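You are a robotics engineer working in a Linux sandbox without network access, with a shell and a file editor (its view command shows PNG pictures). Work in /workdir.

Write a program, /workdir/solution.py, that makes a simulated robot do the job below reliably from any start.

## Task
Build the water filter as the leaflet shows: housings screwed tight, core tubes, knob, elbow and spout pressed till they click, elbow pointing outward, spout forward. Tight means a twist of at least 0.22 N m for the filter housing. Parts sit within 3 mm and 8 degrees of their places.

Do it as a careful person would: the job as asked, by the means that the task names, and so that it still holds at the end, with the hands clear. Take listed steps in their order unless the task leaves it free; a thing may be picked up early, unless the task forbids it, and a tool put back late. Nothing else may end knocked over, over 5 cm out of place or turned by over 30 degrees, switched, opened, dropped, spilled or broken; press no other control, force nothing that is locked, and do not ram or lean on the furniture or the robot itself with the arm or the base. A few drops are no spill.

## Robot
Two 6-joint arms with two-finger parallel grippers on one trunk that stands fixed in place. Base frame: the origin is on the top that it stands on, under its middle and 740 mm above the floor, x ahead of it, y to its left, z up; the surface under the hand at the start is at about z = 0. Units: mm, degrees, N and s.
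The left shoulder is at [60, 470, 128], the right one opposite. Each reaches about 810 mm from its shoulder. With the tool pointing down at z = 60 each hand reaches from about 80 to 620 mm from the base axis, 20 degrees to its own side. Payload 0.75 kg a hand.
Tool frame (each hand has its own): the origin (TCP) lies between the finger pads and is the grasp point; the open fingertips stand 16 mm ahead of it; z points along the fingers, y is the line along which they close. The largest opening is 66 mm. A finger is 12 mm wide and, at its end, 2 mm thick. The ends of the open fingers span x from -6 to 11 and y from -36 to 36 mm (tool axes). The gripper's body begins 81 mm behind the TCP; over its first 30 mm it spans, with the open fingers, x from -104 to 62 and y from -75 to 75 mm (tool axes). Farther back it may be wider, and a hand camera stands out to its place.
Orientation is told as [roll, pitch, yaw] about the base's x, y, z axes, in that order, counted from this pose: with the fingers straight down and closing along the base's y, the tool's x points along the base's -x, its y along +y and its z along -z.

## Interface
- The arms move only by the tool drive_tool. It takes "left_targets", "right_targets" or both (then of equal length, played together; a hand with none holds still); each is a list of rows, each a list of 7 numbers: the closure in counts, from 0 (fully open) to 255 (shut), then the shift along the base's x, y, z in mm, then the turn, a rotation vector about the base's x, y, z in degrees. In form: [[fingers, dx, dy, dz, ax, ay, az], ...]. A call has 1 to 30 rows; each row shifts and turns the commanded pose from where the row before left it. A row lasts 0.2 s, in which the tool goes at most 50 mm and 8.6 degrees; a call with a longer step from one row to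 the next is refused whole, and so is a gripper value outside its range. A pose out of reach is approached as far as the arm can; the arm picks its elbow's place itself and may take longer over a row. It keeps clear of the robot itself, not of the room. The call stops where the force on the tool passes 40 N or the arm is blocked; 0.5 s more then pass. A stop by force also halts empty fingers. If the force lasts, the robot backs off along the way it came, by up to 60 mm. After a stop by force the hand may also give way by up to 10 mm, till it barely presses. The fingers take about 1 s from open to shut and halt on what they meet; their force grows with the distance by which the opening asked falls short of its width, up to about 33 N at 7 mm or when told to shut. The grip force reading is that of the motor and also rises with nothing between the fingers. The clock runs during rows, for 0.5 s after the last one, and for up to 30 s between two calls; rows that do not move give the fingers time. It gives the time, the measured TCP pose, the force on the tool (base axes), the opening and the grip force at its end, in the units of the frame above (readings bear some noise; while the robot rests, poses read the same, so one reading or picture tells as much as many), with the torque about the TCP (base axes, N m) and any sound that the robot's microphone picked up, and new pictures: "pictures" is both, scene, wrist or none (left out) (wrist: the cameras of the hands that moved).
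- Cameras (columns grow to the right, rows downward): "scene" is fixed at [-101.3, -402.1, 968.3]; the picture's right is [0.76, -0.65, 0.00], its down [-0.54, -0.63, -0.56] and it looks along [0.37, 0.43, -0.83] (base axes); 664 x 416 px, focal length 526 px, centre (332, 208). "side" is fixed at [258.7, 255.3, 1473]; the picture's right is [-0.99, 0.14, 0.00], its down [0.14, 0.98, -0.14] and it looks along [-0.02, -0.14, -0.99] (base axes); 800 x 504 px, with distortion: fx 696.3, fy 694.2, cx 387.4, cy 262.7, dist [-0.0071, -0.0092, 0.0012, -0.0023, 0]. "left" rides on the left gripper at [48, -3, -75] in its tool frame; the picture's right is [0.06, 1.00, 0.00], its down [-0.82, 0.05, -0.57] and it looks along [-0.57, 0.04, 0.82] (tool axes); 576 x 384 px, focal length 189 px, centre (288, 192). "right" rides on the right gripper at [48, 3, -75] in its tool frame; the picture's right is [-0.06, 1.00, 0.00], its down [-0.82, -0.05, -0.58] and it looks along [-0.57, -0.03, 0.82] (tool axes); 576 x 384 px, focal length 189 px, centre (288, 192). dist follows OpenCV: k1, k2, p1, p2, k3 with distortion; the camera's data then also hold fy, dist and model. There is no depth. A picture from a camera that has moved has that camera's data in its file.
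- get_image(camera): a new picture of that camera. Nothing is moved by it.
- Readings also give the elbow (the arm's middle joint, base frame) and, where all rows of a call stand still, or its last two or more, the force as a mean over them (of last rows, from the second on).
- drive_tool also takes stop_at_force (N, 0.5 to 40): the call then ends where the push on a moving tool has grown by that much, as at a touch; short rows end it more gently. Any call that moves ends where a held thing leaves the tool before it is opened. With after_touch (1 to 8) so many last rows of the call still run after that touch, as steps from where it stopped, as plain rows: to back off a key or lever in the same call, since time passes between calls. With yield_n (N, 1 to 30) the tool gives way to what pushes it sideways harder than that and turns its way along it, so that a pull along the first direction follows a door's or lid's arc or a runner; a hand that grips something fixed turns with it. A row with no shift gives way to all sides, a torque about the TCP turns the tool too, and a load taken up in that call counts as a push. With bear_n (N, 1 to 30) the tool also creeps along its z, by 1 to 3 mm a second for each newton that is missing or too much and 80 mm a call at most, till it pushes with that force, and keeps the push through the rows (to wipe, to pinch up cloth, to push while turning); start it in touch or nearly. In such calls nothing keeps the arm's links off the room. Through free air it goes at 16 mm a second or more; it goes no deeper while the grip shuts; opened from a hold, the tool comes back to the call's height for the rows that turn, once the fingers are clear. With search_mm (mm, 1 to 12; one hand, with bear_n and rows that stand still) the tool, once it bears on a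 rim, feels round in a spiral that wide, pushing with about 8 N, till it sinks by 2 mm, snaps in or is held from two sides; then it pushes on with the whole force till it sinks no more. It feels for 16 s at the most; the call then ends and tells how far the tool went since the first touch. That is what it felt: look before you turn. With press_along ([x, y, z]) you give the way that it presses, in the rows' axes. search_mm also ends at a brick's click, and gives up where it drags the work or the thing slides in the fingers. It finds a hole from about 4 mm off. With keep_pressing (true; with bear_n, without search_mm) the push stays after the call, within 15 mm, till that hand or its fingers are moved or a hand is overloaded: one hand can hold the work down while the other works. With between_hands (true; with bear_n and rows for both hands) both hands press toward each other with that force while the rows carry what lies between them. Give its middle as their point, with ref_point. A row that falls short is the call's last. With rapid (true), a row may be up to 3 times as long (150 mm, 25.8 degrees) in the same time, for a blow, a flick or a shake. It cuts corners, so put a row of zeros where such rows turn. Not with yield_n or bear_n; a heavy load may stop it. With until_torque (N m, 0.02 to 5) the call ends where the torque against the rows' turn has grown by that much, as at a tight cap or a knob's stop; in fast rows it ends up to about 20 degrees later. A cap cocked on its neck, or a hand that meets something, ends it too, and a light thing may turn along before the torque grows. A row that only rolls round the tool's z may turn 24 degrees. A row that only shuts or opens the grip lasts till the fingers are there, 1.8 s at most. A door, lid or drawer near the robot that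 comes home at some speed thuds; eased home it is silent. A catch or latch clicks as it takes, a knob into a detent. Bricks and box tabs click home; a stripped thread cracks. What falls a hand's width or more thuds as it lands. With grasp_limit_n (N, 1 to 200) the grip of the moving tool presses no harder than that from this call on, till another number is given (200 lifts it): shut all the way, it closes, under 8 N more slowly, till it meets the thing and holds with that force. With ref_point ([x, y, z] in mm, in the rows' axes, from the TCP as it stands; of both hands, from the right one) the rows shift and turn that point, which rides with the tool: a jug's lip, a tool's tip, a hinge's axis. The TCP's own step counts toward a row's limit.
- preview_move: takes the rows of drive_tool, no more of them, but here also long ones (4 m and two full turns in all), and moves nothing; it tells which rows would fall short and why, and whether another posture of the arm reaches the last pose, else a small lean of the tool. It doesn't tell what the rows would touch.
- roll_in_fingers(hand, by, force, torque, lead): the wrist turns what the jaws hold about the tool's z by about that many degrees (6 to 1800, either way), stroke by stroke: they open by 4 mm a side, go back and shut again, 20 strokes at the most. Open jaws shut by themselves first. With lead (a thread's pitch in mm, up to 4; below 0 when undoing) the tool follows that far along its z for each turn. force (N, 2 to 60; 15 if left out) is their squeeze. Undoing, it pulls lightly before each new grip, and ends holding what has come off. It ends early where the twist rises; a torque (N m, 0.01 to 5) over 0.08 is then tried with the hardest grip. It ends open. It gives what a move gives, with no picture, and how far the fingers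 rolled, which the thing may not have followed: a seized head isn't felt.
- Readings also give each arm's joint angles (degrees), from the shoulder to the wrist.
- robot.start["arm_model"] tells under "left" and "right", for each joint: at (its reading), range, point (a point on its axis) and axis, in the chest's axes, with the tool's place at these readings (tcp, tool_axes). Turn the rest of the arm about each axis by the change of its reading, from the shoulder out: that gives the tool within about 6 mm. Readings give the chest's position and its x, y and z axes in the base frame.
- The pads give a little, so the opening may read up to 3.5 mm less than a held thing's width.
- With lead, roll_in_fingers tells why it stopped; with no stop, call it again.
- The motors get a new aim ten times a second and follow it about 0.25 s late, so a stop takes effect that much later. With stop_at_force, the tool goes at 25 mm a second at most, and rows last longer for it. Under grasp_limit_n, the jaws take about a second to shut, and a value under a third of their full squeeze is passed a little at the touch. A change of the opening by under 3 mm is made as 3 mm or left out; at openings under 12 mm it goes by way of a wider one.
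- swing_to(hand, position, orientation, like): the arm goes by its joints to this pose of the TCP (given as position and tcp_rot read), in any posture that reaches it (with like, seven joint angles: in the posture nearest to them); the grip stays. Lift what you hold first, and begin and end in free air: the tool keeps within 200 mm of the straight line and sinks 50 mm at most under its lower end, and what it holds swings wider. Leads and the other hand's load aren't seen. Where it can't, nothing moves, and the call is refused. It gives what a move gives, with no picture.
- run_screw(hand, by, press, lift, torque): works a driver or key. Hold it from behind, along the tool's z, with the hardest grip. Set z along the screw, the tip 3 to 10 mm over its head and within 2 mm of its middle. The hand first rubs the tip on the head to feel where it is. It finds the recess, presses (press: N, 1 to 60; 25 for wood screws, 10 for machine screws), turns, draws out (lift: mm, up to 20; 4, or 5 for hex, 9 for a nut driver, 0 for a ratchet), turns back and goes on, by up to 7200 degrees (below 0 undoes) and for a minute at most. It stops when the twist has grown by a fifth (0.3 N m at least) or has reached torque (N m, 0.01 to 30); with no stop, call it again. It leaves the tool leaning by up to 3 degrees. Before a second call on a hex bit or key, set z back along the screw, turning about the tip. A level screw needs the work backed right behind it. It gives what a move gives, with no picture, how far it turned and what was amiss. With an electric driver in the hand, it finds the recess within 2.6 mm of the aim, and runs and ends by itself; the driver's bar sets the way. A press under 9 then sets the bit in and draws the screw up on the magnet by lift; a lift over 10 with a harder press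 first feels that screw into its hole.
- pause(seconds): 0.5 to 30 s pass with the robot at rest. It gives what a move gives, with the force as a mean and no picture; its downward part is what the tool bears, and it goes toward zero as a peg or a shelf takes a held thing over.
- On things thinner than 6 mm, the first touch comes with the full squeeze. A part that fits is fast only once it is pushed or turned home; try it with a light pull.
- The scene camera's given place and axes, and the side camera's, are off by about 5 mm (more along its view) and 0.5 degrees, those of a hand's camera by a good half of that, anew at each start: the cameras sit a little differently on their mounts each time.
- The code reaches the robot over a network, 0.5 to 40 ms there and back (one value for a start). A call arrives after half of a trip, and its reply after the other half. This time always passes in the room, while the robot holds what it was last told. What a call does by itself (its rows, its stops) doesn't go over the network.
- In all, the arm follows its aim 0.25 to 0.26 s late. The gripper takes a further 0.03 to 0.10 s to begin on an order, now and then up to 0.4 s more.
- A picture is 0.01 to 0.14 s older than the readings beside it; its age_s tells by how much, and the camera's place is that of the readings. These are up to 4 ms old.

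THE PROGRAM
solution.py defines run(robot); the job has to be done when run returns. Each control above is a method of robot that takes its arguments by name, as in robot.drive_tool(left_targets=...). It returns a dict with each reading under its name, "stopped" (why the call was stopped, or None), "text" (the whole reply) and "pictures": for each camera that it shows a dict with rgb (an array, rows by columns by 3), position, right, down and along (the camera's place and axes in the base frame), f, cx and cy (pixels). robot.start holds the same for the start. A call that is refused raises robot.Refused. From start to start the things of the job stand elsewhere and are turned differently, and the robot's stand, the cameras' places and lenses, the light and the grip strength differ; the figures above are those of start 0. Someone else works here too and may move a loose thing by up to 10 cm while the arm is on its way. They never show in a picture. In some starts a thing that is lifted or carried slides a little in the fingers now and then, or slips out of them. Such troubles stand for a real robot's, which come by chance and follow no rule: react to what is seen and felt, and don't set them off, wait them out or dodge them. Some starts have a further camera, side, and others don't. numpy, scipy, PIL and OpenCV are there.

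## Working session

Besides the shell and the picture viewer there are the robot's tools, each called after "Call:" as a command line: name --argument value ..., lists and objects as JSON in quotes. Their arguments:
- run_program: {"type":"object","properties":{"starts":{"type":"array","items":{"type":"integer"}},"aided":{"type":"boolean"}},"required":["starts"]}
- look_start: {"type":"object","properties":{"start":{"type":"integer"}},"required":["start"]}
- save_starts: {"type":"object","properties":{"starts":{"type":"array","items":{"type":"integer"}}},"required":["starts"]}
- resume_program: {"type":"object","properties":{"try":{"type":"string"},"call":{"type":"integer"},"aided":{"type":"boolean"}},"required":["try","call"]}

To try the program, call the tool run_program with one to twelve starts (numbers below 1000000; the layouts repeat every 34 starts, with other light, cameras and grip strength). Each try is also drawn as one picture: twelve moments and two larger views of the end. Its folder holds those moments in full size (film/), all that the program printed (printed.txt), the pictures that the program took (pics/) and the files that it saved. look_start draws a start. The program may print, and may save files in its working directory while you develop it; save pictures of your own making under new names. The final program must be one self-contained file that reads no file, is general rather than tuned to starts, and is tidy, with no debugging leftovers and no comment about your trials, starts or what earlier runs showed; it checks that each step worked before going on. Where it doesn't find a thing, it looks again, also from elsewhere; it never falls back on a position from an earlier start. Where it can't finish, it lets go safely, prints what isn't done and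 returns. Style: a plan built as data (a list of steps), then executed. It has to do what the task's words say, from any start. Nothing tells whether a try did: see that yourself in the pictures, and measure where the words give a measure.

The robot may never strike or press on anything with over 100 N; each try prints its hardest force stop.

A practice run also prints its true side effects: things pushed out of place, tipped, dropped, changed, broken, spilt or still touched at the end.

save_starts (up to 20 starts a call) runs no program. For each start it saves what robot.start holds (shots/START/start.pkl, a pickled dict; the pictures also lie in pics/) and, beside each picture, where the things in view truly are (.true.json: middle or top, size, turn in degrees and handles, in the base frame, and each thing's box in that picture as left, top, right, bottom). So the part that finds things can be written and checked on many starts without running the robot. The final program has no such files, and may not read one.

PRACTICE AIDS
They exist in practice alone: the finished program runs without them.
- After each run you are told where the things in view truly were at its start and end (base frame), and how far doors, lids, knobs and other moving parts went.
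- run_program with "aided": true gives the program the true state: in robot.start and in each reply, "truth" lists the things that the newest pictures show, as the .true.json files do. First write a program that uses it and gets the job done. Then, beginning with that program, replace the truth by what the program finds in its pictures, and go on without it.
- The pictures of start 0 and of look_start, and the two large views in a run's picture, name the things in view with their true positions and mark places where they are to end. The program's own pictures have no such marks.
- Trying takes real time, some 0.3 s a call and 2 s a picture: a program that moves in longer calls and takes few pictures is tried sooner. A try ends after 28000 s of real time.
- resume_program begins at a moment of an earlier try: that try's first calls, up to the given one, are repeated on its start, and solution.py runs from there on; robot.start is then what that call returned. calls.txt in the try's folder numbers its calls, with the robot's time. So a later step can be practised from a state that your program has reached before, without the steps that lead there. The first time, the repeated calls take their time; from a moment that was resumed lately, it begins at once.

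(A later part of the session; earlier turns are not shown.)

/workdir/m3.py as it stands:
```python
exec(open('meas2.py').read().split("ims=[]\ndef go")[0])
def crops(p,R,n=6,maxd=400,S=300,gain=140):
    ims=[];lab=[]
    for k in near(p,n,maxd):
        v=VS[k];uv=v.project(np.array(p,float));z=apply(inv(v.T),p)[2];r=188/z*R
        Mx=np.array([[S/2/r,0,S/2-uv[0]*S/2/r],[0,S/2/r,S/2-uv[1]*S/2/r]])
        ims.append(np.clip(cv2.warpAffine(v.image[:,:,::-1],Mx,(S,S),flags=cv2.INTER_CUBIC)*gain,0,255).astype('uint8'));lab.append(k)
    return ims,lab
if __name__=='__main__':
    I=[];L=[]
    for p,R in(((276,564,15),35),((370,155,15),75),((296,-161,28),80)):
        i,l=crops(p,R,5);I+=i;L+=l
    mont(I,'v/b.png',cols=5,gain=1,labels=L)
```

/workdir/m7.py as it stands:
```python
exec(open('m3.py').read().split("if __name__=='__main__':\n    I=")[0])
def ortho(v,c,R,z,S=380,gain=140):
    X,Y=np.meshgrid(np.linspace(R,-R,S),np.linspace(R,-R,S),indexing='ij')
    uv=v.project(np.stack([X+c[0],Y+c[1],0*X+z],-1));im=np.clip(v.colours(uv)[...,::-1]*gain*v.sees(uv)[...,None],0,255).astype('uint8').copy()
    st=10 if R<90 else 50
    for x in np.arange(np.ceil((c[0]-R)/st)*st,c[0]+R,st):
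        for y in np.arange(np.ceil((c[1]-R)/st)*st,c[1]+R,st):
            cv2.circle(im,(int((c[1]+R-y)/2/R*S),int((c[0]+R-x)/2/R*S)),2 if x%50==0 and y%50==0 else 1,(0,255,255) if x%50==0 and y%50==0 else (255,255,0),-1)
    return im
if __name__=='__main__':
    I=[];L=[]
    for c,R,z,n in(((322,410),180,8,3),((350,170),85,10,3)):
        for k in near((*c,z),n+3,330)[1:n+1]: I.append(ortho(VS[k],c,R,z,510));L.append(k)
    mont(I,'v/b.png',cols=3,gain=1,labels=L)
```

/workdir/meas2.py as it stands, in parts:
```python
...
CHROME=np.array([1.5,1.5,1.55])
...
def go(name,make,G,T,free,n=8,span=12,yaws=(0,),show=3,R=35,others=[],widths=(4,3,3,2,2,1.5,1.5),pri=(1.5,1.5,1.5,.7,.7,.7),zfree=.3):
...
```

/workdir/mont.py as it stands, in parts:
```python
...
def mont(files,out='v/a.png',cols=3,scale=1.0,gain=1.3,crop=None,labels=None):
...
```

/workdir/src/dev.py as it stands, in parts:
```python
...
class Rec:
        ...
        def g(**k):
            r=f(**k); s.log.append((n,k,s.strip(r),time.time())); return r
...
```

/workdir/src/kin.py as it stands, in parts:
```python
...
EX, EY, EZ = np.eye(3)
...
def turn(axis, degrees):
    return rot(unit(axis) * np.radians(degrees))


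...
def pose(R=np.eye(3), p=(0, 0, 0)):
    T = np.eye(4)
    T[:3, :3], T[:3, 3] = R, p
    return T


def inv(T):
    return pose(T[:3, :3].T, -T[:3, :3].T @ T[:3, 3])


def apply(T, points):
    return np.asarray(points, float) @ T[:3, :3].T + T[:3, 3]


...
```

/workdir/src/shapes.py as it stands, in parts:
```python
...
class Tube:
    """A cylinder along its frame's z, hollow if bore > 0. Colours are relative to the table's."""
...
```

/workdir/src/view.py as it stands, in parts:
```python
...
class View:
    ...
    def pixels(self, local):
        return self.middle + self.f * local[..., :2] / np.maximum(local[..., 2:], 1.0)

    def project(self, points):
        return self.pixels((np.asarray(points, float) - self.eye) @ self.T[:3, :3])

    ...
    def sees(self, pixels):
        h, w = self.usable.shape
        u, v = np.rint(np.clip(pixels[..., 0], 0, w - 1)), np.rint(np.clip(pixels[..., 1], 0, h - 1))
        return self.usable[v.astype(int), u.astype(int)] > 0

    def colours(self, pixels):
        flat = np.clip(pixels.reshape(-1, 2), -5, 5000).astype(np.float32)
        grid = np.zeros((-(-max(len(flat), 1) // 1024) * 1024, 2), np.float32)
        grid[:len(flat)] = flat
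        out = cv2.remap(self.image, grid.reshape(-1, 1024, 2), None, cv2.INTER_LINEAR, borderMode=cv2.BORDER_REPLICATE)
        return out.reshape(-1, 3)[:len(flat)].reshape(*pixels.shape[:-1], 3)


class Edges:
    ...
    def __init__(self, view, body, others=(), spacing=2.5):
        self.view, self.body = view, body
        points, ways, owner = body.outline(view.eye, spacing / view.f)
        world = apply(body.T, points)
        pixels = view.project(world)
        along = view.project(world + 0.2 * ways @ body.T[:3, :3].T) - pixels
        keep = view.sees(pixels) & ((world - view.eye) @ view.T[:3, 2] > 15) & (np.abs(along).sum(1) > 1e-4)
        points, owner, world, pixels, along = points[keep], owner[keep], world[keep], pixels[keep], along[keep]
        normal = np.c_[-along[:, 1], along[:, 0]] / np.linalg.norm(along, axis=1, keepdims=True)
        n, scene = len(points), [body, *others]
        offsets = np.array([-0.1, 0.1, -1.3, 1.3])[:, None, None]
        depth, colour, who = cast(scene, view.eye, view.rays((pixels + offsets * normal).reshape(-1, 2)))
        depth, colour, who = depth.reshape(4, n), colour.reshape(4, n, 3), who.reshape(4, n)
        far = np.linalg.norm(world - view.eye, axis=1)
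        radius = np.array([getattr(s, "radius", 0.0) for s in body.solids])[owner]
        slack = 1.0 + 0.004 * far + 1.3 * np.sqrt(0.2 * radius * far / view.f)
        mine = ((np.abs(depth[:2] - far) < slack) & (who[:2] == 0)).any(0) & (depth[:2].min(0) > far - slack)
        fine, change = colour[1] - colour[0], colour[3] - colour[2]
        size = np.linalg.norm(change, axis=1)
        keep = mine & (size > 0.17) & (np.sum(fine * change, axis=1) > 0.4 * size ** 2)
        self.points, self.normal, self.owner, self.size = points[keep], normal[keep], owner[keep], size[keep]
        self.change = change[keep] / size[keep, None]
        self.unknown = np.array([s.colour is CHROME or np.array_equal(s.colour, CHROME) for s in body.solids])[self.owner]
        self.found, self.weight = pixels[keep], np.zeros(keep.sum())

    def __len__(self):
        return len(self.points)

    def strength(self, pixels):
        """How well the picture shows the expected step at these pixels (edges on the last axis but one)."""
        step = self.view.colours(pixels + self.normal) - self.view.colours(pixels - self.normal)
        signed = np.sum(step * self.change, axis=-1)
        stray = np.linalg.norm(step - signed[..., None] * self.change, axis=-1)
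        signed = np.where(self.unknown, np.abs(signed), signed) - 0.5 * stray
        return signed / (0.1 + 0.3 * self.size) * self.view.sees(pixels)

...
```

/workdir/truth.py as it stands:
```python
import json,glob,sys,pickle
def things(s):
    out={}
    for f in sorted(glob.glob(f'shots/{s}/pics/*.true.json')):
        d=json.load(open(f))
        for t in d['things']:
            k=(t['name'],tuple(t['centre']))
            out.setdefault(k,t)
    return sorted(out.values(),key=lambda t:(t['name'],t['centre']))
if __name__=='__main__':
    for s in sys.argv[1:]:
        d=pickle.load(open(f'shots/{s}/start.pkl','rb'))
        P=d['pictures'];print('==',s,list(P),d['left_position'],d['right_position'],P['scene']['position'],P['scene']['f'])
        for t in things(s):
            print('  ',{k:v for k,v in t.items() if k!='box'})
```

View /workdir/v/b.png

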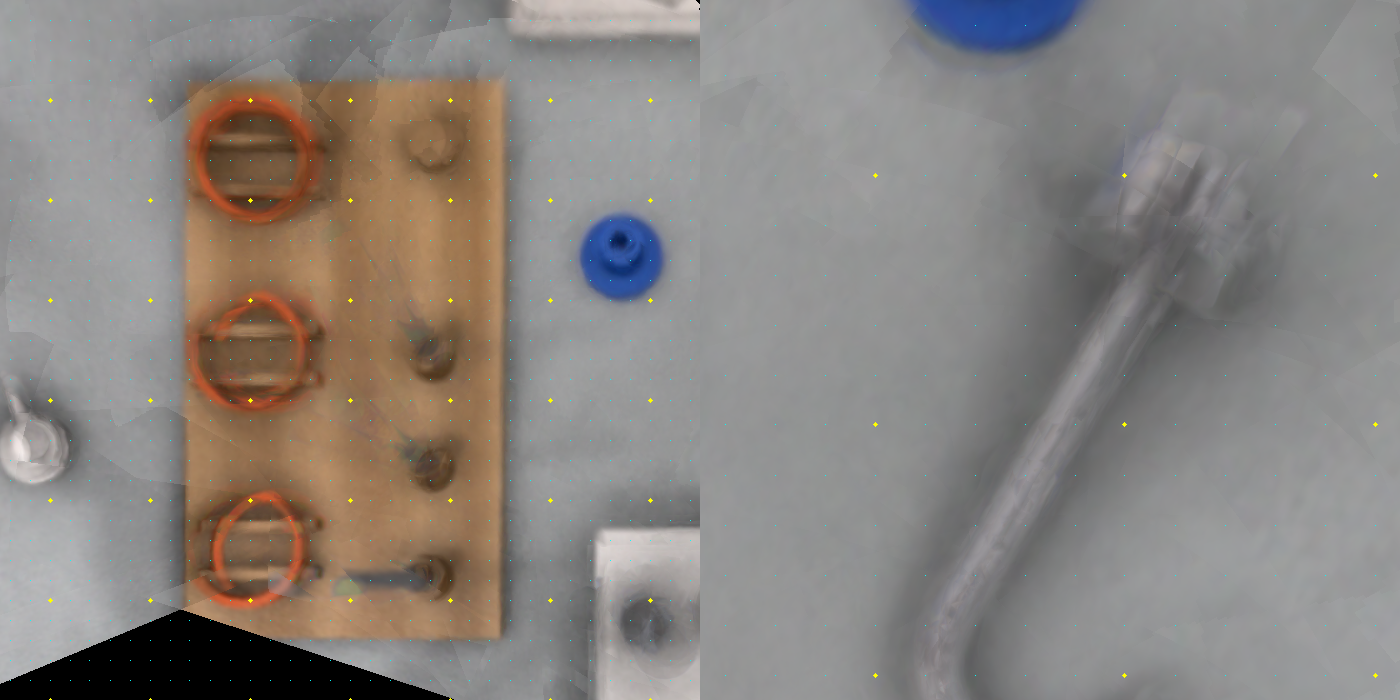

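```bash
cd /workdir; cat > m9.py <<'E'
exec(open('meas2.py').read().split("if __name__=='__main__':\n    W=")[0])
from truth import things
for s in range(34):
    T=things(s);r=[t for t in T if t['name']=='seal ring'];u=[t for t in T if t['name']=='core tube']
    c=np.mean([t['centre'] for t in r],0);Rr=turn(EZ,r[0]['yaw'])
    print(s,r[0]['yaw'],len(r),[((np.array(t['centre'])-c)@Rr)[:2].round().tolist() for t in r+u]) if s%3==0 or abs(r[0]['yaw']+90)>15 else 0
W=(1.35,1.3,1.25);WOOD=(1.15,.85,.55);OR=(1.4,.55,.28);TG=(.85,.85,.92)
def rack(g):
    S=[Box((-g.a,-g.b,0),(g.a,g.b,g.h),WOOD)]
    for y in(-95,0,95):
        for d in(-1,1): S.append(Box((g.rx-g.rl,y+d*g.rd-g.rw,g.h),(g.rx+g.rl,y+d*g.rd+g.rw,16),WOOD))
        S.append(Tube(g.ro,16,g.rt,OR,g.ri,at(g.rx,y)))
    for y in(-110,-55,0): S+=[Tube(g.hr,g.h,g.hh,WOOD,g.hb,at(g.tx,y)),Tube(g.tr,8,g.tt,TG,0,at(g.tx,y))]
    S.append(Tube(g.pr,g.h,g.ph,WOOD,0,at(g.px,g.py)))
    return S
go('rack',rack,dict(a=80,b=140,h=8,rx=-43,rl=34,rd=13,rw=3,ro=29,ri=24,rt=21,hr=10,hh=26,hb=6,tx=43.5,tr=5,tt=116,pr=12.5,ph=16,px=43.5,py=108),pose(turn(EZ,-90),(321,403,0)),'a b rx rl rd rw ro ri hr hh hb tx tr tt pr ph px py',n=30,span=3,R=150,pri=(2,2,2,1,1,1))
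HB=(.6,.75,.9)
L=pose(turn(EY,90),(-58,0,28.5))
def hous(g): return [Tube(g.rc,g.z0,g.hc,W,g.bc,L),Tube(g.r,g.hc,g.z1,HB,0,L),Tube(g.rt,g.z1,g.z2,W,0,L)]
for y in (0,180):
    go('hous',hous,dict(rc=28.5,z0=0,hc=20,bc=24,r=26,z1=108,z2=116,rt=28.5),pose(turn(EZ,y+2),(296,-161,0)),'rc hc bc r z1 z2 rt',n=12,span=3,R=80)
mont(ims,cols=3,gain=1,scale=1.5)
E
python3 m9.py
```

```text
0 -80.0 3 [[0.0, -95.0], [-0.0, -0.0], [0.0, 95.0], [88.0, -110.0], [88.0, -54.0]]
3 -90.0 3 [[-0.0, -95.0], [0.0, 0.0], [0.0, 95.0], [87.0, -110.0], [87.0, -55.0]]
6 -98.0 3 [[0.0, -95.0], [0.0, -0.0], [-0.0, 96.0], [87.0, -109.0], [87.0, -55.0]]
9 -90.0 3 [[-0.0, -95.0], [0.0, 0.0], [0.0, 95.0], [87.0, -110.0], [87.0, -55.0]]
12 -90.0 3 [[-0.0, -95.0], [0.0, 0.0], [0.0, 95.0], [87.0, -110.0], [87.0, -55.0]]
15 -90.0 3 [[-0.0, -95.0], [0.0, 0.0], [0.0, 95.0], [87.0, -110.0], [87.0, -55.0]]
18 -79.0 3 [[1.0, -95.0], [0.0, 0.0], [-1.0, 95.0], [88.0, -109.0], [87.0, -54.0]]
21 -90.0 3 [[-0.0, -95.0], [0.0, 0.0], [0.0, 95.0], [87.0, -110.0], [87.0, -55.0]]
24 -90.0 3 [[-0.0, -95.0], [-0.0, 0.0], [1.0, 95.0], [86.0, -111.0], [87.0, -56.0]]
27 -90.0 3 [[-0.0, -95.0], [0.0, 0.0], [0.0, 95.0], [87.0, -110.0], [87.0, -55.0]]
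30 -82.0 3 [[0.0, -95.0], [-0.0, 0.0], [-0.0, 95.0], [87.0, -110.0], [87.0, -55.0]]
33 -90.0 3 [[-0.0, -95.0], [0.0, 0.0], [0.0, 95.0], [87.0, -109.0], [87.0, -54.0]]
rms 0.34 a=80.44(0.05) b=139.64(0.07) rx=-42.39(0.04) rl=32.96(0.05) rd=12.03(0.02) rw=2.93(0.03) ro=28.99(0.02) ri=23.70(0.02) hr=11.78(0.03) hh=25.91(0.07) hb=6.42(0.05) tx=45.20(0.05) tr=4.77(0.02) tt=115.01(0.11) pr=12.66(0.19) ph=17.05(0.20) px=44.95(0.18) py=104.92(0.23)
rms 0.34 a=80.45(0.05) b=139.65(0.07) rx=-42.40(0.04) rl=32.96(0.05) rd=12.03(0.02) rw=2.93(0.03) ro=28.99(0.02) ri=23.70(0.02) hr=11.78(0.03) hh=25.90(0.07) hb=6.42(0.05) tx=45.19(0.05) tr=4.77(0.02) tt=115.03(0.11) pr=12.66(0.19) ph=17.06(0.20) px=44.94(0.18) py=104.92(0.23)
rack [319.32 402.24   2.48] [ -0.92  -0.52 -90.18]
    colour [1.15 0.85 0.55] -> [0.94 0.72 0.51]
    colour [1.15 0.85 0.55] -> [0.94 0.72 0.51]
    colour [1.15 0.85 0.55] -> [0.94 0.72 0.51]
    colour [1.4  0.55 0.28] -> [1.17 0.51 0.26]
    colour [1.15 0.85 0.55] -> [0.94 0.72 0.51]
    colour [1.15 0.85 0.55] -> [0.94 0.72 0.51]
    colour [1.4  0.55 0.28] -> [1.17 0.51 0.26]
    colour [1.15 0.85 0.55] -> [0.94 0.72 0.51]
    colour [1.15 0.85 0.55] -> [0.94 0.72 0.51]
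    colour [1.4  0.55 0.28] -> [1.17 0.51 0.26]
    colour [1.15 0.85 0.55] -> [0.94 0.72 0.51]
    colour [0.85 0.85 0.92] -> [0.83 0.8  0.81]
    colour [1.15 0.85 0.55] -> [0.94 0.72 0.51]
    colour [0.85 0.85 0.92] -> [0.83 0.8  0.81]
    colour [1.15 0.85 0.55] -> [0.94 0.72 0.51]
    colour [0.85 0.85 0.92] -> [0.83 0.8  0.81]
    colour [1.15 0.85 0.55] -> [0.94 0.72 0.51]
rms 0.32 rc=26.21(0.07) hc=20.18(0.08) bc=26.28(0.08) r=26.09(0.03) z1=109.42(0.16) z2=117.35(0.15) rt=28.80(0.07)
rms 0.32 rc=26.26(0.07) hc=20.33(0.08) bc=26.33(0.08) r=26.13(0.03) z1=109.63(0.16) z2=117.62(0.16) rt=29.33(0.08)
hous [ 296.66 -162.61    0.55] [ 0.   -0.06  1.68]
    colour [1.35 1.3  1.25] -> [1.11 1.08 1.06]
    colour [0.6  0.75 0.9 ] -> [0.68 0.78 0.85]
    colour [1.35 1.3  1.25] -> [1.11 1.08 1.06]
rms 0.33 rc=26.46(0.08) hc=16.60(0.05) bc=26.08(0.07) r=26.13(0.03) z1=109.70(0.15) z2=117.63(0.16) rt=26.92(0.09)
rms 0.31 rc=26.38(0.07) hc=16.71(0.04) bc=28.76(0.31) r=26.11(0.03) z1=110.60(0.14) z2=118.61(0.15) rt=26.71(0.09)
hous [ 298.11 -162.62    0.76] [   0.29    0.   -178.62]
    colour [1.35 1.3  1.25] -> [1.32 1.27 1.25]
    colour [0.6  0.75 0.9 ] -> [0.66 0.76 0.82]
    colour [1.35 1.3  1.25] -> [1.32 1.27 1.25]
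```

View /workdir/v/a.png

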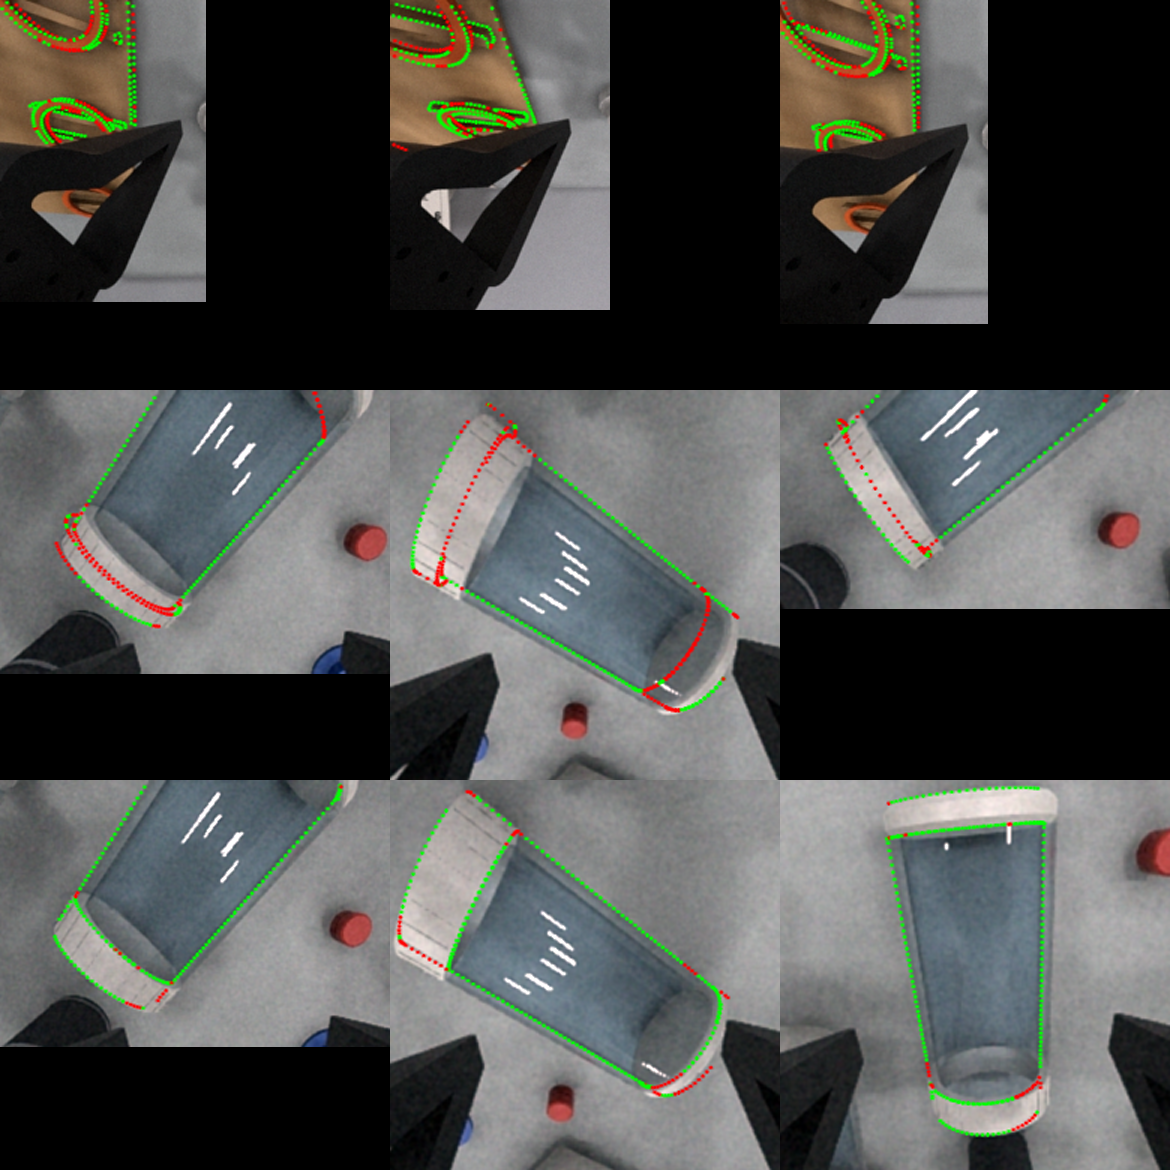

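```bash
cd /workdir; python3 - <<'E'
s=open('src/view.py').read()
a=s.index("        fine, change = colour[1]");b=s.index("        self.found, self.weight = pixels[keep]")
s=s[:a]+'''        fine, change = colour[1] - colour[0], colour[3] - colour[2]
        size = np.linalg.norm(change, axis=1)
        plain = (size > 0.17) & (np.sum(fine * change, axis=1) > 0.4 * size ** 2)
        rim = (who[0] != who[1]) | (np.abs(depth[0] - depth[1]) > 2 * slack + 2)
        shiny = np.array([np.array_equal(s.colour, CHROME) for s in body.solids])[owner]
        vague = rim & (shiny | ((size < 0.4) & (np.ptp(change, axis=1) < 0.12) & (colour[2].min(1) > 0.6)))
        size[vague], change[vague] = 0.25, 0.25 / np.sqrt(3)
        keep = mine & (vague | (plain & ~shiny))
        self.points, self.normal, self.owner, self.size = points[keep], normal[keep], owner[keep], size[keep]
        self.change, self.unknown = change[keep] / size[keep, None], vague[keep]
'''+s[b:]
open('src/view.py','w').write(s)
E
cat > m10.py <<'E'
exec(open('meas2.py').read().split("if __name__=='__main__':\n    W=")[0])
W=(1.4,1.35,1.3)
HB=(.66,.76,.84)
L=pose(turn(EY,90),(-58,0,28.5))
def hous(g): return [Tube(g.rc,g.z0,g.hc,W,g.bc,L),Tube(g.r,g.hc,g.z1,HB,0,L),Tube(g.rt,g.z1,g.z2,W,0,L)]
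go('hous',hous,dict(rc=28.5,z0=0,hc=16,bc=24,r=26,z1=108,z2=116,rt=28.5),pose(turn(EZ,182),(296,-161,0)),'rc hc bc r z1 z2 rt',n=12,span=3,R=80,show=4)
go('elbow',lambda g:[Tube(g.r,0,g.h,W),Tube(g.r2,g.h,g.h2,W),rod((0,0,g.zb),(g.l,0,g.zb),g.rb,W)],dict(r=16.5,h=18,r2=10,h2=35,zb=27,l=36,rb=3.8),pose(turn(EZ,20),(276,564,0)),'r h r2 h2 zb l rb',span=6,yaws=(-4,0,4),n=14,show=8,pri=(3,3,3,.5,.5,.5),widths=(6,5,4,3,3,2,2,1.5))
C=CHROME
def spout(g):
    P=[(0,0,g.h),(0,0,g.z1),(g.x2,0,g.z2),(g.x3,0,g.z3),(g.x4,0,g.z4),(g.x5,0,g.z5)]
    S=[Tube(g.r,0,g.h,C,g.b)]+[rod(a,b,g.rs,C) for a,b in zip(P,P[1:])]
    return S
R0=np.c_[turn(EZ,152+90)@EX*-1,[0,0,0],turn(EZ,152)@EX];R0[:,0]=turn(EZ,152+90)@EX;R0[:,1]=np.cross(R0[:,2],R0[:,0]);R0=R0@turn(EY,0);R0=turn(R0[:,0],0)@R0;R0=turn(np.cross(EZ,R0[:,2]),6)@R0
print(R0)
go('spout',spout,dict(r=16.5,h=20,b=0,rs=4.5,z1=105,x2=6,z2=116,x3=18,z3=121,x4=34,z4=119,x5=44,z5=104),pose(R0,(404,152,16.5)),'r h rs z1 x2 z2 x3 z3 x4 z4 x5 z5',span=6,yaws=(-4,-2,0,2,4),n=20,show=8,R=75,pri=(3,3,3,2,2,2),zfree=2,widths=(6,5,4,3,3,2,2,1.5))
mont(ims,cols=5,gain=1,scale=1.2)
E
python3 m10.py
```

```text
rms 0.33 rc=26.76(0.05) hc=16.75(0.04) bc=26.17(0.07) r=26.20(0.03) z1=110.04(0.14) z2=118.05(0.15) rt=26.13(0.05)
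rms 0.34 rc=26.60(0.05) hc=16.82(0.04) bc=27.74(0.17) r=26.19(0.03) z1=110.97(0.14) z2=116.95(0.15) rt=25.30(0.08)
hous [ 298.   -162.63    0.82] [   0.14    0.   -178.38]
    colour [1.4  1.35 1.3 ] -> [1.33 1.28 1.26]
    colour [0.66 0.76 0.84] -> [0.66 0.76 0.83]
    colour [1.4  1.35 1.3 ] -> [1.33 1.28 1.26]
rms 0.34 r=17.59(0.05) h=12.03(0.12) r2=10.75(0.04) h2=24.80(0.14) zb=22.07(0.20) l=32.45(0.15) rb=2.79(0.06)
rms 0.33 r=17.51(0.05) h=12.09(0.11) r2=10.74(0.04) h2=24.89(0.13) zb=19.44(0.15) l=33.12(0.12) rb=3.41(0.05)
elbow [275.45 558.22  -1.01] [-0.03 -0.02 21.09]
    colour [1.4  1.35 1.3 ] -> [1.13 1.09 1.08]
    colour [1.4  1.35 1.3 ] -> [1.13 1.09 1.08]
    colour [1.4  1.35 1.3 ] -> [1.13 1.09 1.08]
[[-0.47 -0.09 -0.88]
 [-0.88  0.05  0.47]
 [-0.    0.99 -0.1 ]]
rms 0.47 r=13.39(0.07) h=18.79(0.15) rs=3.08(0.02) z1=105.97(0.24) x2=4.52(0.11) z2=115.95(0.24) x3=16.24(0.15) z3=120.67(0.24) x4=31.44(0.14) z4=121.28(0.24) x5=41.90(0.15) z5=105.68(0.24)
rms 0.48 r=10.81(0.06) h=15.82(0.16) rs=1.89(0.02) z1=105.26(0.23) x2=3.99(0.09) z2=115.75(0.23) x3=12.12(0.13) z3=119.85(0.23) x4=29.53(0.13) z4=121.58(0.23) x5=43.58(0.13) z5=105.63(0.23)
spout [400.67 144.71  16.5 ] [ 57.79 -93.84 -84.53]
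    colour [1.5  1.5  1.55] -> [0.94 0.94 0.95]
    colour [1.5  1.5  1.55] -> [0.94 0.94 0.95]
    colour [1.5  1.5  1.55] -> [0.94 0.94 0.95]
    colour [1.5  1.5  1.55] -> [0.94 0.94 0.95]
    colour [1.5  1.5  1.55] -> [0.94 0.94 0.95]
    colour [1.5  1.5  1.55] -> [0.94 0.94 0.95]
```

View /workdir/v/a.png

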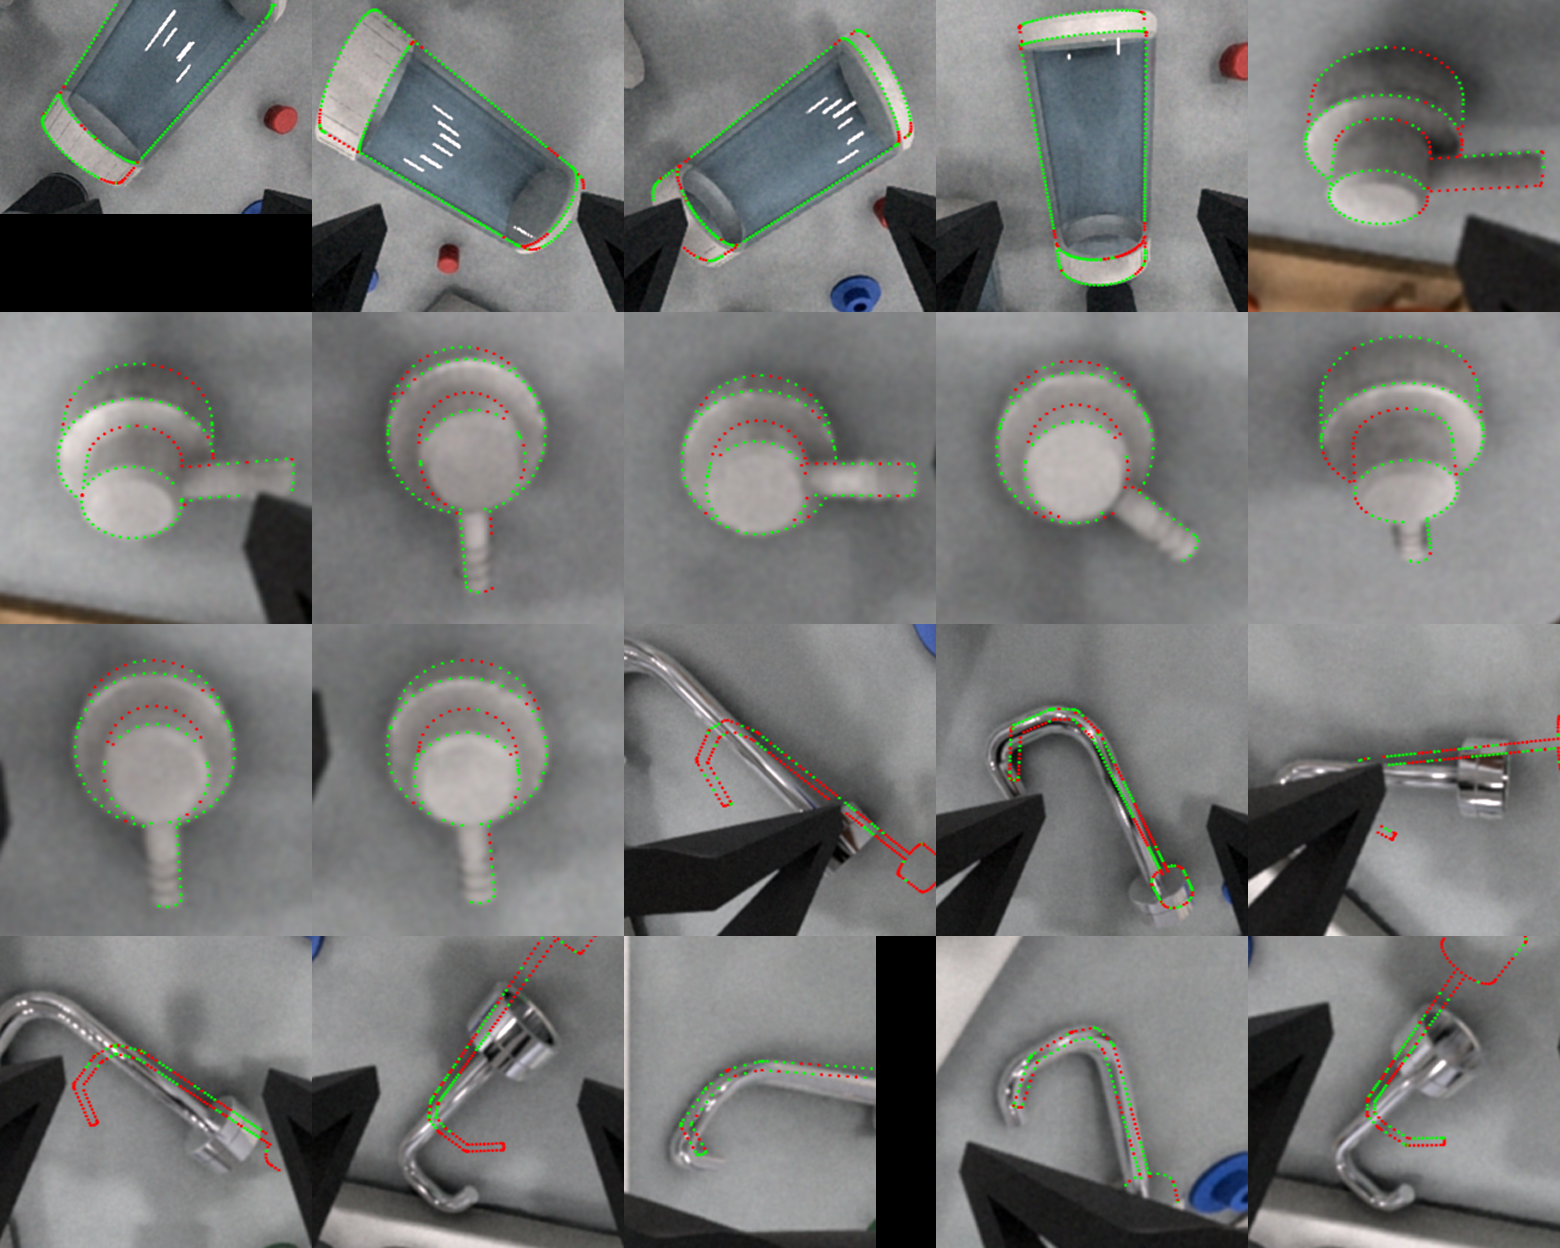

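```bash
cd /workdir; cat > m11.py <<'E'
exec(open('m7.py').read().split("if __name__=='__main__':\n    I=")[0]+"\n"+"def ortho"+open('m7.py').read().split("def ortho")[1].split("if __name__")[0])
K=[]
P=np.array([(400,155,16),(345,188,6),(328,165,6),(338,148,6)],float)
for k,v in VS.items():
    if v.sees(v.project(P)).all() and np.linalg.norm(v.eye-P[1])<330 and (apply(inv(v.T),P)[:,2]>20).all(): K.append((np.linalg.norm(v.eye-P[1]),k))
K=[k for _,k in sorted(K)][:12];print([(k,VS[k].eye.round()) for k in K])
mont([ortho(VS[k],(365,165),70,6,390) for k in K],'v/b.png',cols=4,gain=1,labels=K)
E
python3 m11.py
```

```text
[('007_022_left', array([357., 268.,  98.])), ('005_015_left', array([297., 205., 128.])), ('007_018_left', array([343., 171., 147.])), ('007_025_left', array([373., 194., 149.])), ('007_027_left', array([378., 160., 146.])), ('007_026_left', array([414., 151., 148.])), ('005_014_left', array([268., 235., 198.])), ('005_006_left', array([179., 151., 156.])), ('005_003_left', array([173., 252., 163.])), ('005_010_left', array([165., 290., 140.])), ('006_014_left', array([255., 238., 243.])), ('007_029_left', array([334., 200., 265.]))]
```

View /workdir/v/b.png

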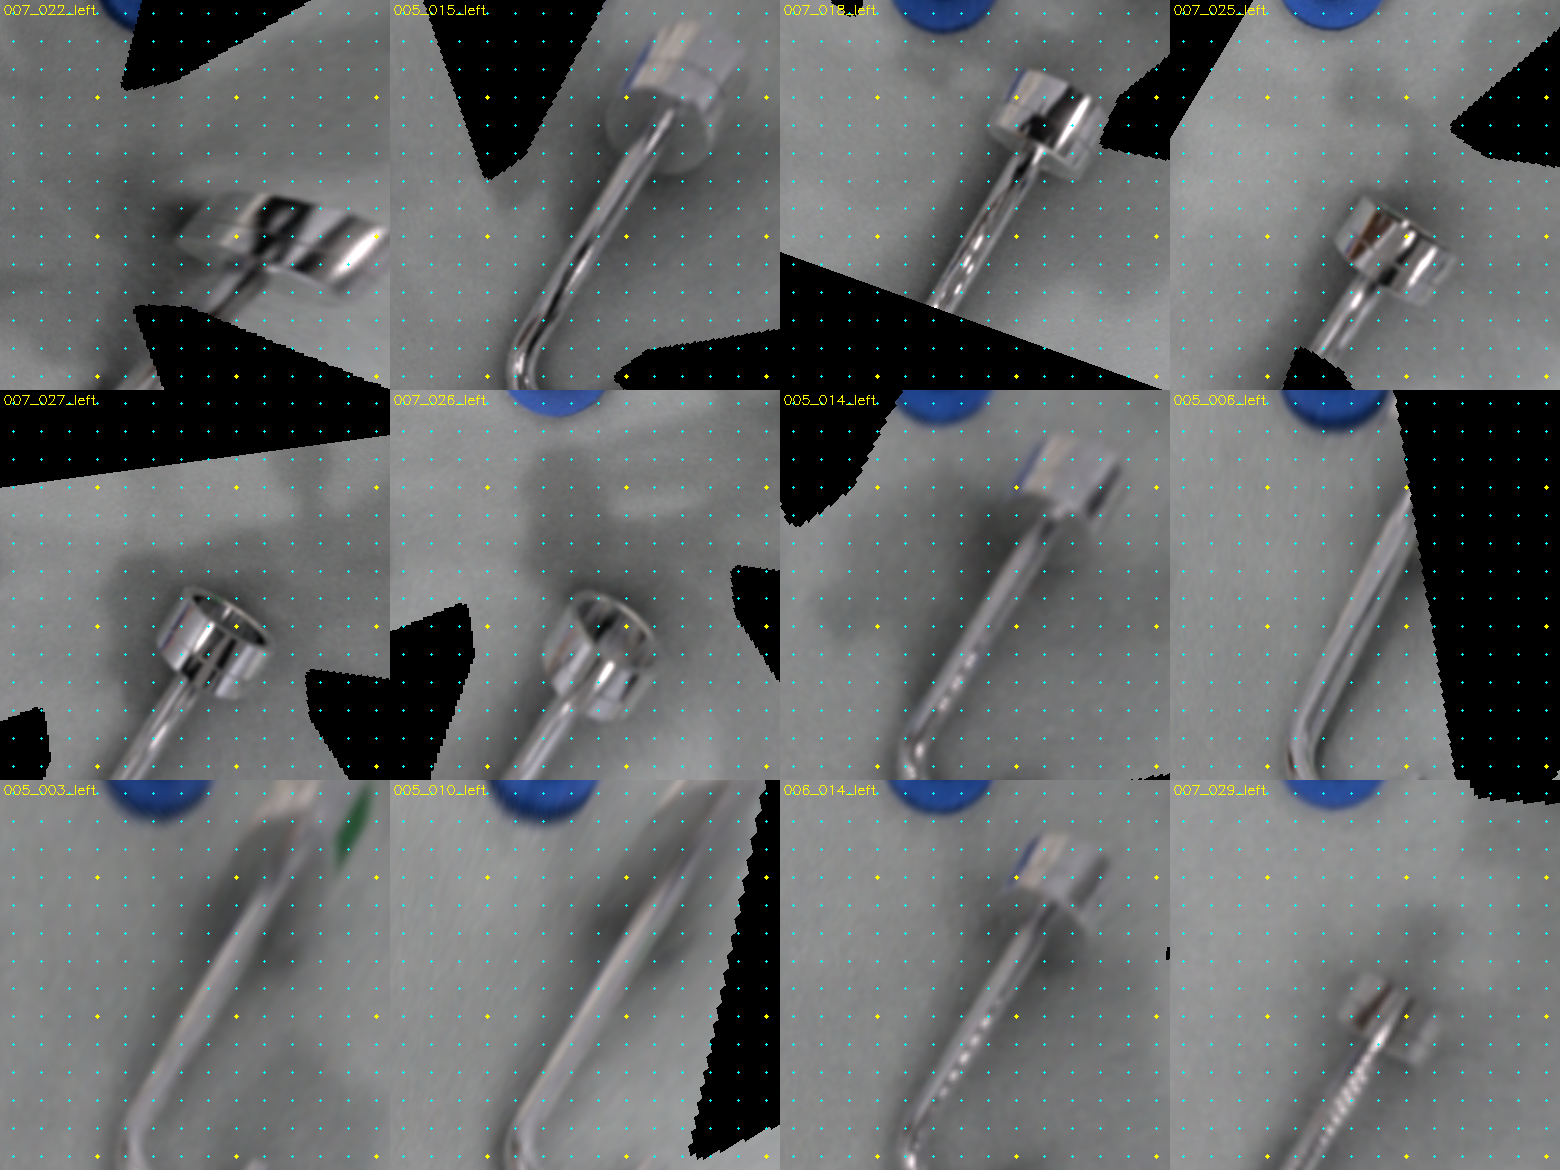

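```bash
cd /workdir; python3 - <<'E'
s=open('src/view.py').read()
s=s.replace('''        size[vague], change[vague] = 0.25, 0.25 / np.sqrt(3)
''','''        size[vague], change[vague] = 0.25, 0.25 / np.sqrt(3)
        normal[vague & (depth[1] < depth[0])] *= -1
''')
s=s.replace('''        step = self.view.colours(pixels + self.normal) - self.view.colours(pixels - self.normal)
        signed = np.sum(step * self.change, axis=-1)
        stray = np.linalg.norm(step - signed[..., None] * self.change, axis=-1)
        signed = np.where(self.unknown, np.abs(signed), signed) - 0.5 * stray
''','''        beyond = self.view.colours(pixels + self.normal)
        step = beyond - self.view.colours(pixels - self.normal)
        signed = np.sum(step * self.change, axis=-1)
        signed -= 0.5 * np.linalg.norm(step - signed[..., None] * self.change, axis=-1)
        if self.unknown.any():
            some = self.unknown
            outside = pixels[..., some, None, :] + self.normal[some, None] * np.array([[2.2], [3.6]])
            rough = np.linalg.norm(self.view.colours(outside) - beyond[..., some, None, :], axis=-1).max(-1)
            signed[..., some] = np.linalg.norm(step[..., some, :], axis=-1) - 0.02 - rough
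''')
open('src/view.py','w').write(s)
E
cat > m10.py <<'E'
exec(open('meas2.py').read().split("if __name__=='__main__':\n    W=")[0])
W=(1.4,1.35,1.3)
HB=(.66,.76,.84)
L=pose(turn(EY,90),(-58,0,28.5))
def hous(g): return [Tube(g.rc,g.z0,g.hc,W,g.bc,L),Tube(g.r,g.hc,g.z1,HB,0,L),Tube(g.rt,g.z1,g.z2,W,0,L)]
go('hous',hous,dict(rc=28.5,z0=0,hc=16,bc=24,r=26,z1=108,z2=116,rt=28.5),pose(turn(EZ,182),(296,-161,0)),'rc hc r z1 z2 rt',n=12,span=3,R=80,show=4,widths=(2,2,1.5))
C=CHROME
def spout(g):
    P=[(0,0,g.h),(0,0,g.z1),(g.x2,0,g.z2),(g.x3,0,g.z3),(g.x4,0,g.z4),(g.x5,0,g.z5)]
    S=[Tube(g.r,0,g.h,C,g.b)]+[rod(a,b,g.rs,C) for a,b in zip(P,P[1:])]
    return S
R0=np.c_[turn(EZ,152+90)@EX*-1,[0,0,0],turn(EZ,152)@EX];R0[:,0]=turn(EZ,152+90)@EX;R0[:,1]=np.cross(R0[:,2],R0[:,0]);R0=R0@turn(EY,0);R0=turn(R0[:,0],0)@R0;R0=turn(np.cross(EZ,R0[:,2]),6)@R0
ALL=dict(VS)
for grp,p in((lambda k:k<'007_022',(398,147,16.5)),(lambda k:k>='007_022',(352,155,16.5))):
  VS={k:v for k,v in ALL.items() if grp(k)}
  go('spout',spout,dict(r=17,h=18,b=0,rs=5,z1=100,x2=4,z2=112,x3=14,z3=120,x4=30,z4=121,x5=44,z5=106),pose(R0,p),'r h rs z1 x2 z2 x3 z3 x4 z4 x5 z5',span=10,yaws=(-4,-2,0,2,4),n=8,show=8,R=75,pri=(2,2,2,1,1,1),zfree=2,widths=(4,3,3,2,2,1.5))
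mont(ims,cols=5,gain=1,scale=1.2)
E
python3 m10.py | grep -v colour
```

```text
rms 0.34 rc=27.04(0.05) hc=16.62(0.04) r=26.15(0.03) z1=109.19(0.14) z2=117.09(0.15) rt=27.88(0.07)
rms 0.32 rc=26.56(0.05) hc=16.65(0.04) r=26.03(0.03) z1=109.54(0.14) z2=117.49(0.15) rt=27.17(0.08)
hous [ 298.1  -162.54    0.5 ] [   0.38    0.01 -178.3 ]
rms 0.32 r=17.29(0.10) h=19.57(0.30) rs=5.01(0.02) z1=98.19(0.36) x2=3.18(0.12) z2=109.82(0.28) x3=13.49(0.13) z3=117.55(0.26) x4=30.07(0.16) z4=117.98(0.26) x5=46.01(0.18) z5=102.97(0.28)
rms 0.32 r=17.47(0.09) h=18.18(0.24) rs=4.99(0.02) z1=96.65(0.34) x2=3.05(0.11) z2=107.99(0.26) x3=13.32(0.13) z3=115.88(0.24) x4=30.15(0.16) z4=116.30(0.24) x5=45.69(0.18) z5=101.82(0.25)
spout [395.57 135.29  18.83] [ 54.8  -97.09 -87.35]
rms 0.36 r=16.44(0.08) h=17.86(0.14) rs=4.63(0.03) z1=101.17(0.35) x2=6.15(0.35) z2=110.67(0.47) x3=18.05(0.51) z3=120.43(0.41) x4=28.75(0.37) z4=122.55(0.40) x5=44.51(0.31) z5=106.45(0.37)
rms 0.37 r=16.45(0.08) h=18.01(0.14) rs=4.71(0.03) z1=101.68(0.33) x2=6.51(0.27) z2=111.75(0.37) x3=12.32(0.70) z3=115.81(0.46) x4=30.04(0.30) z4=123.48(0.36) x5=40.03(0.28) z5=102.62(0.41)
spout [356.59 153.55  17.06] [ 55.13 -96.8  -87.01]
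```

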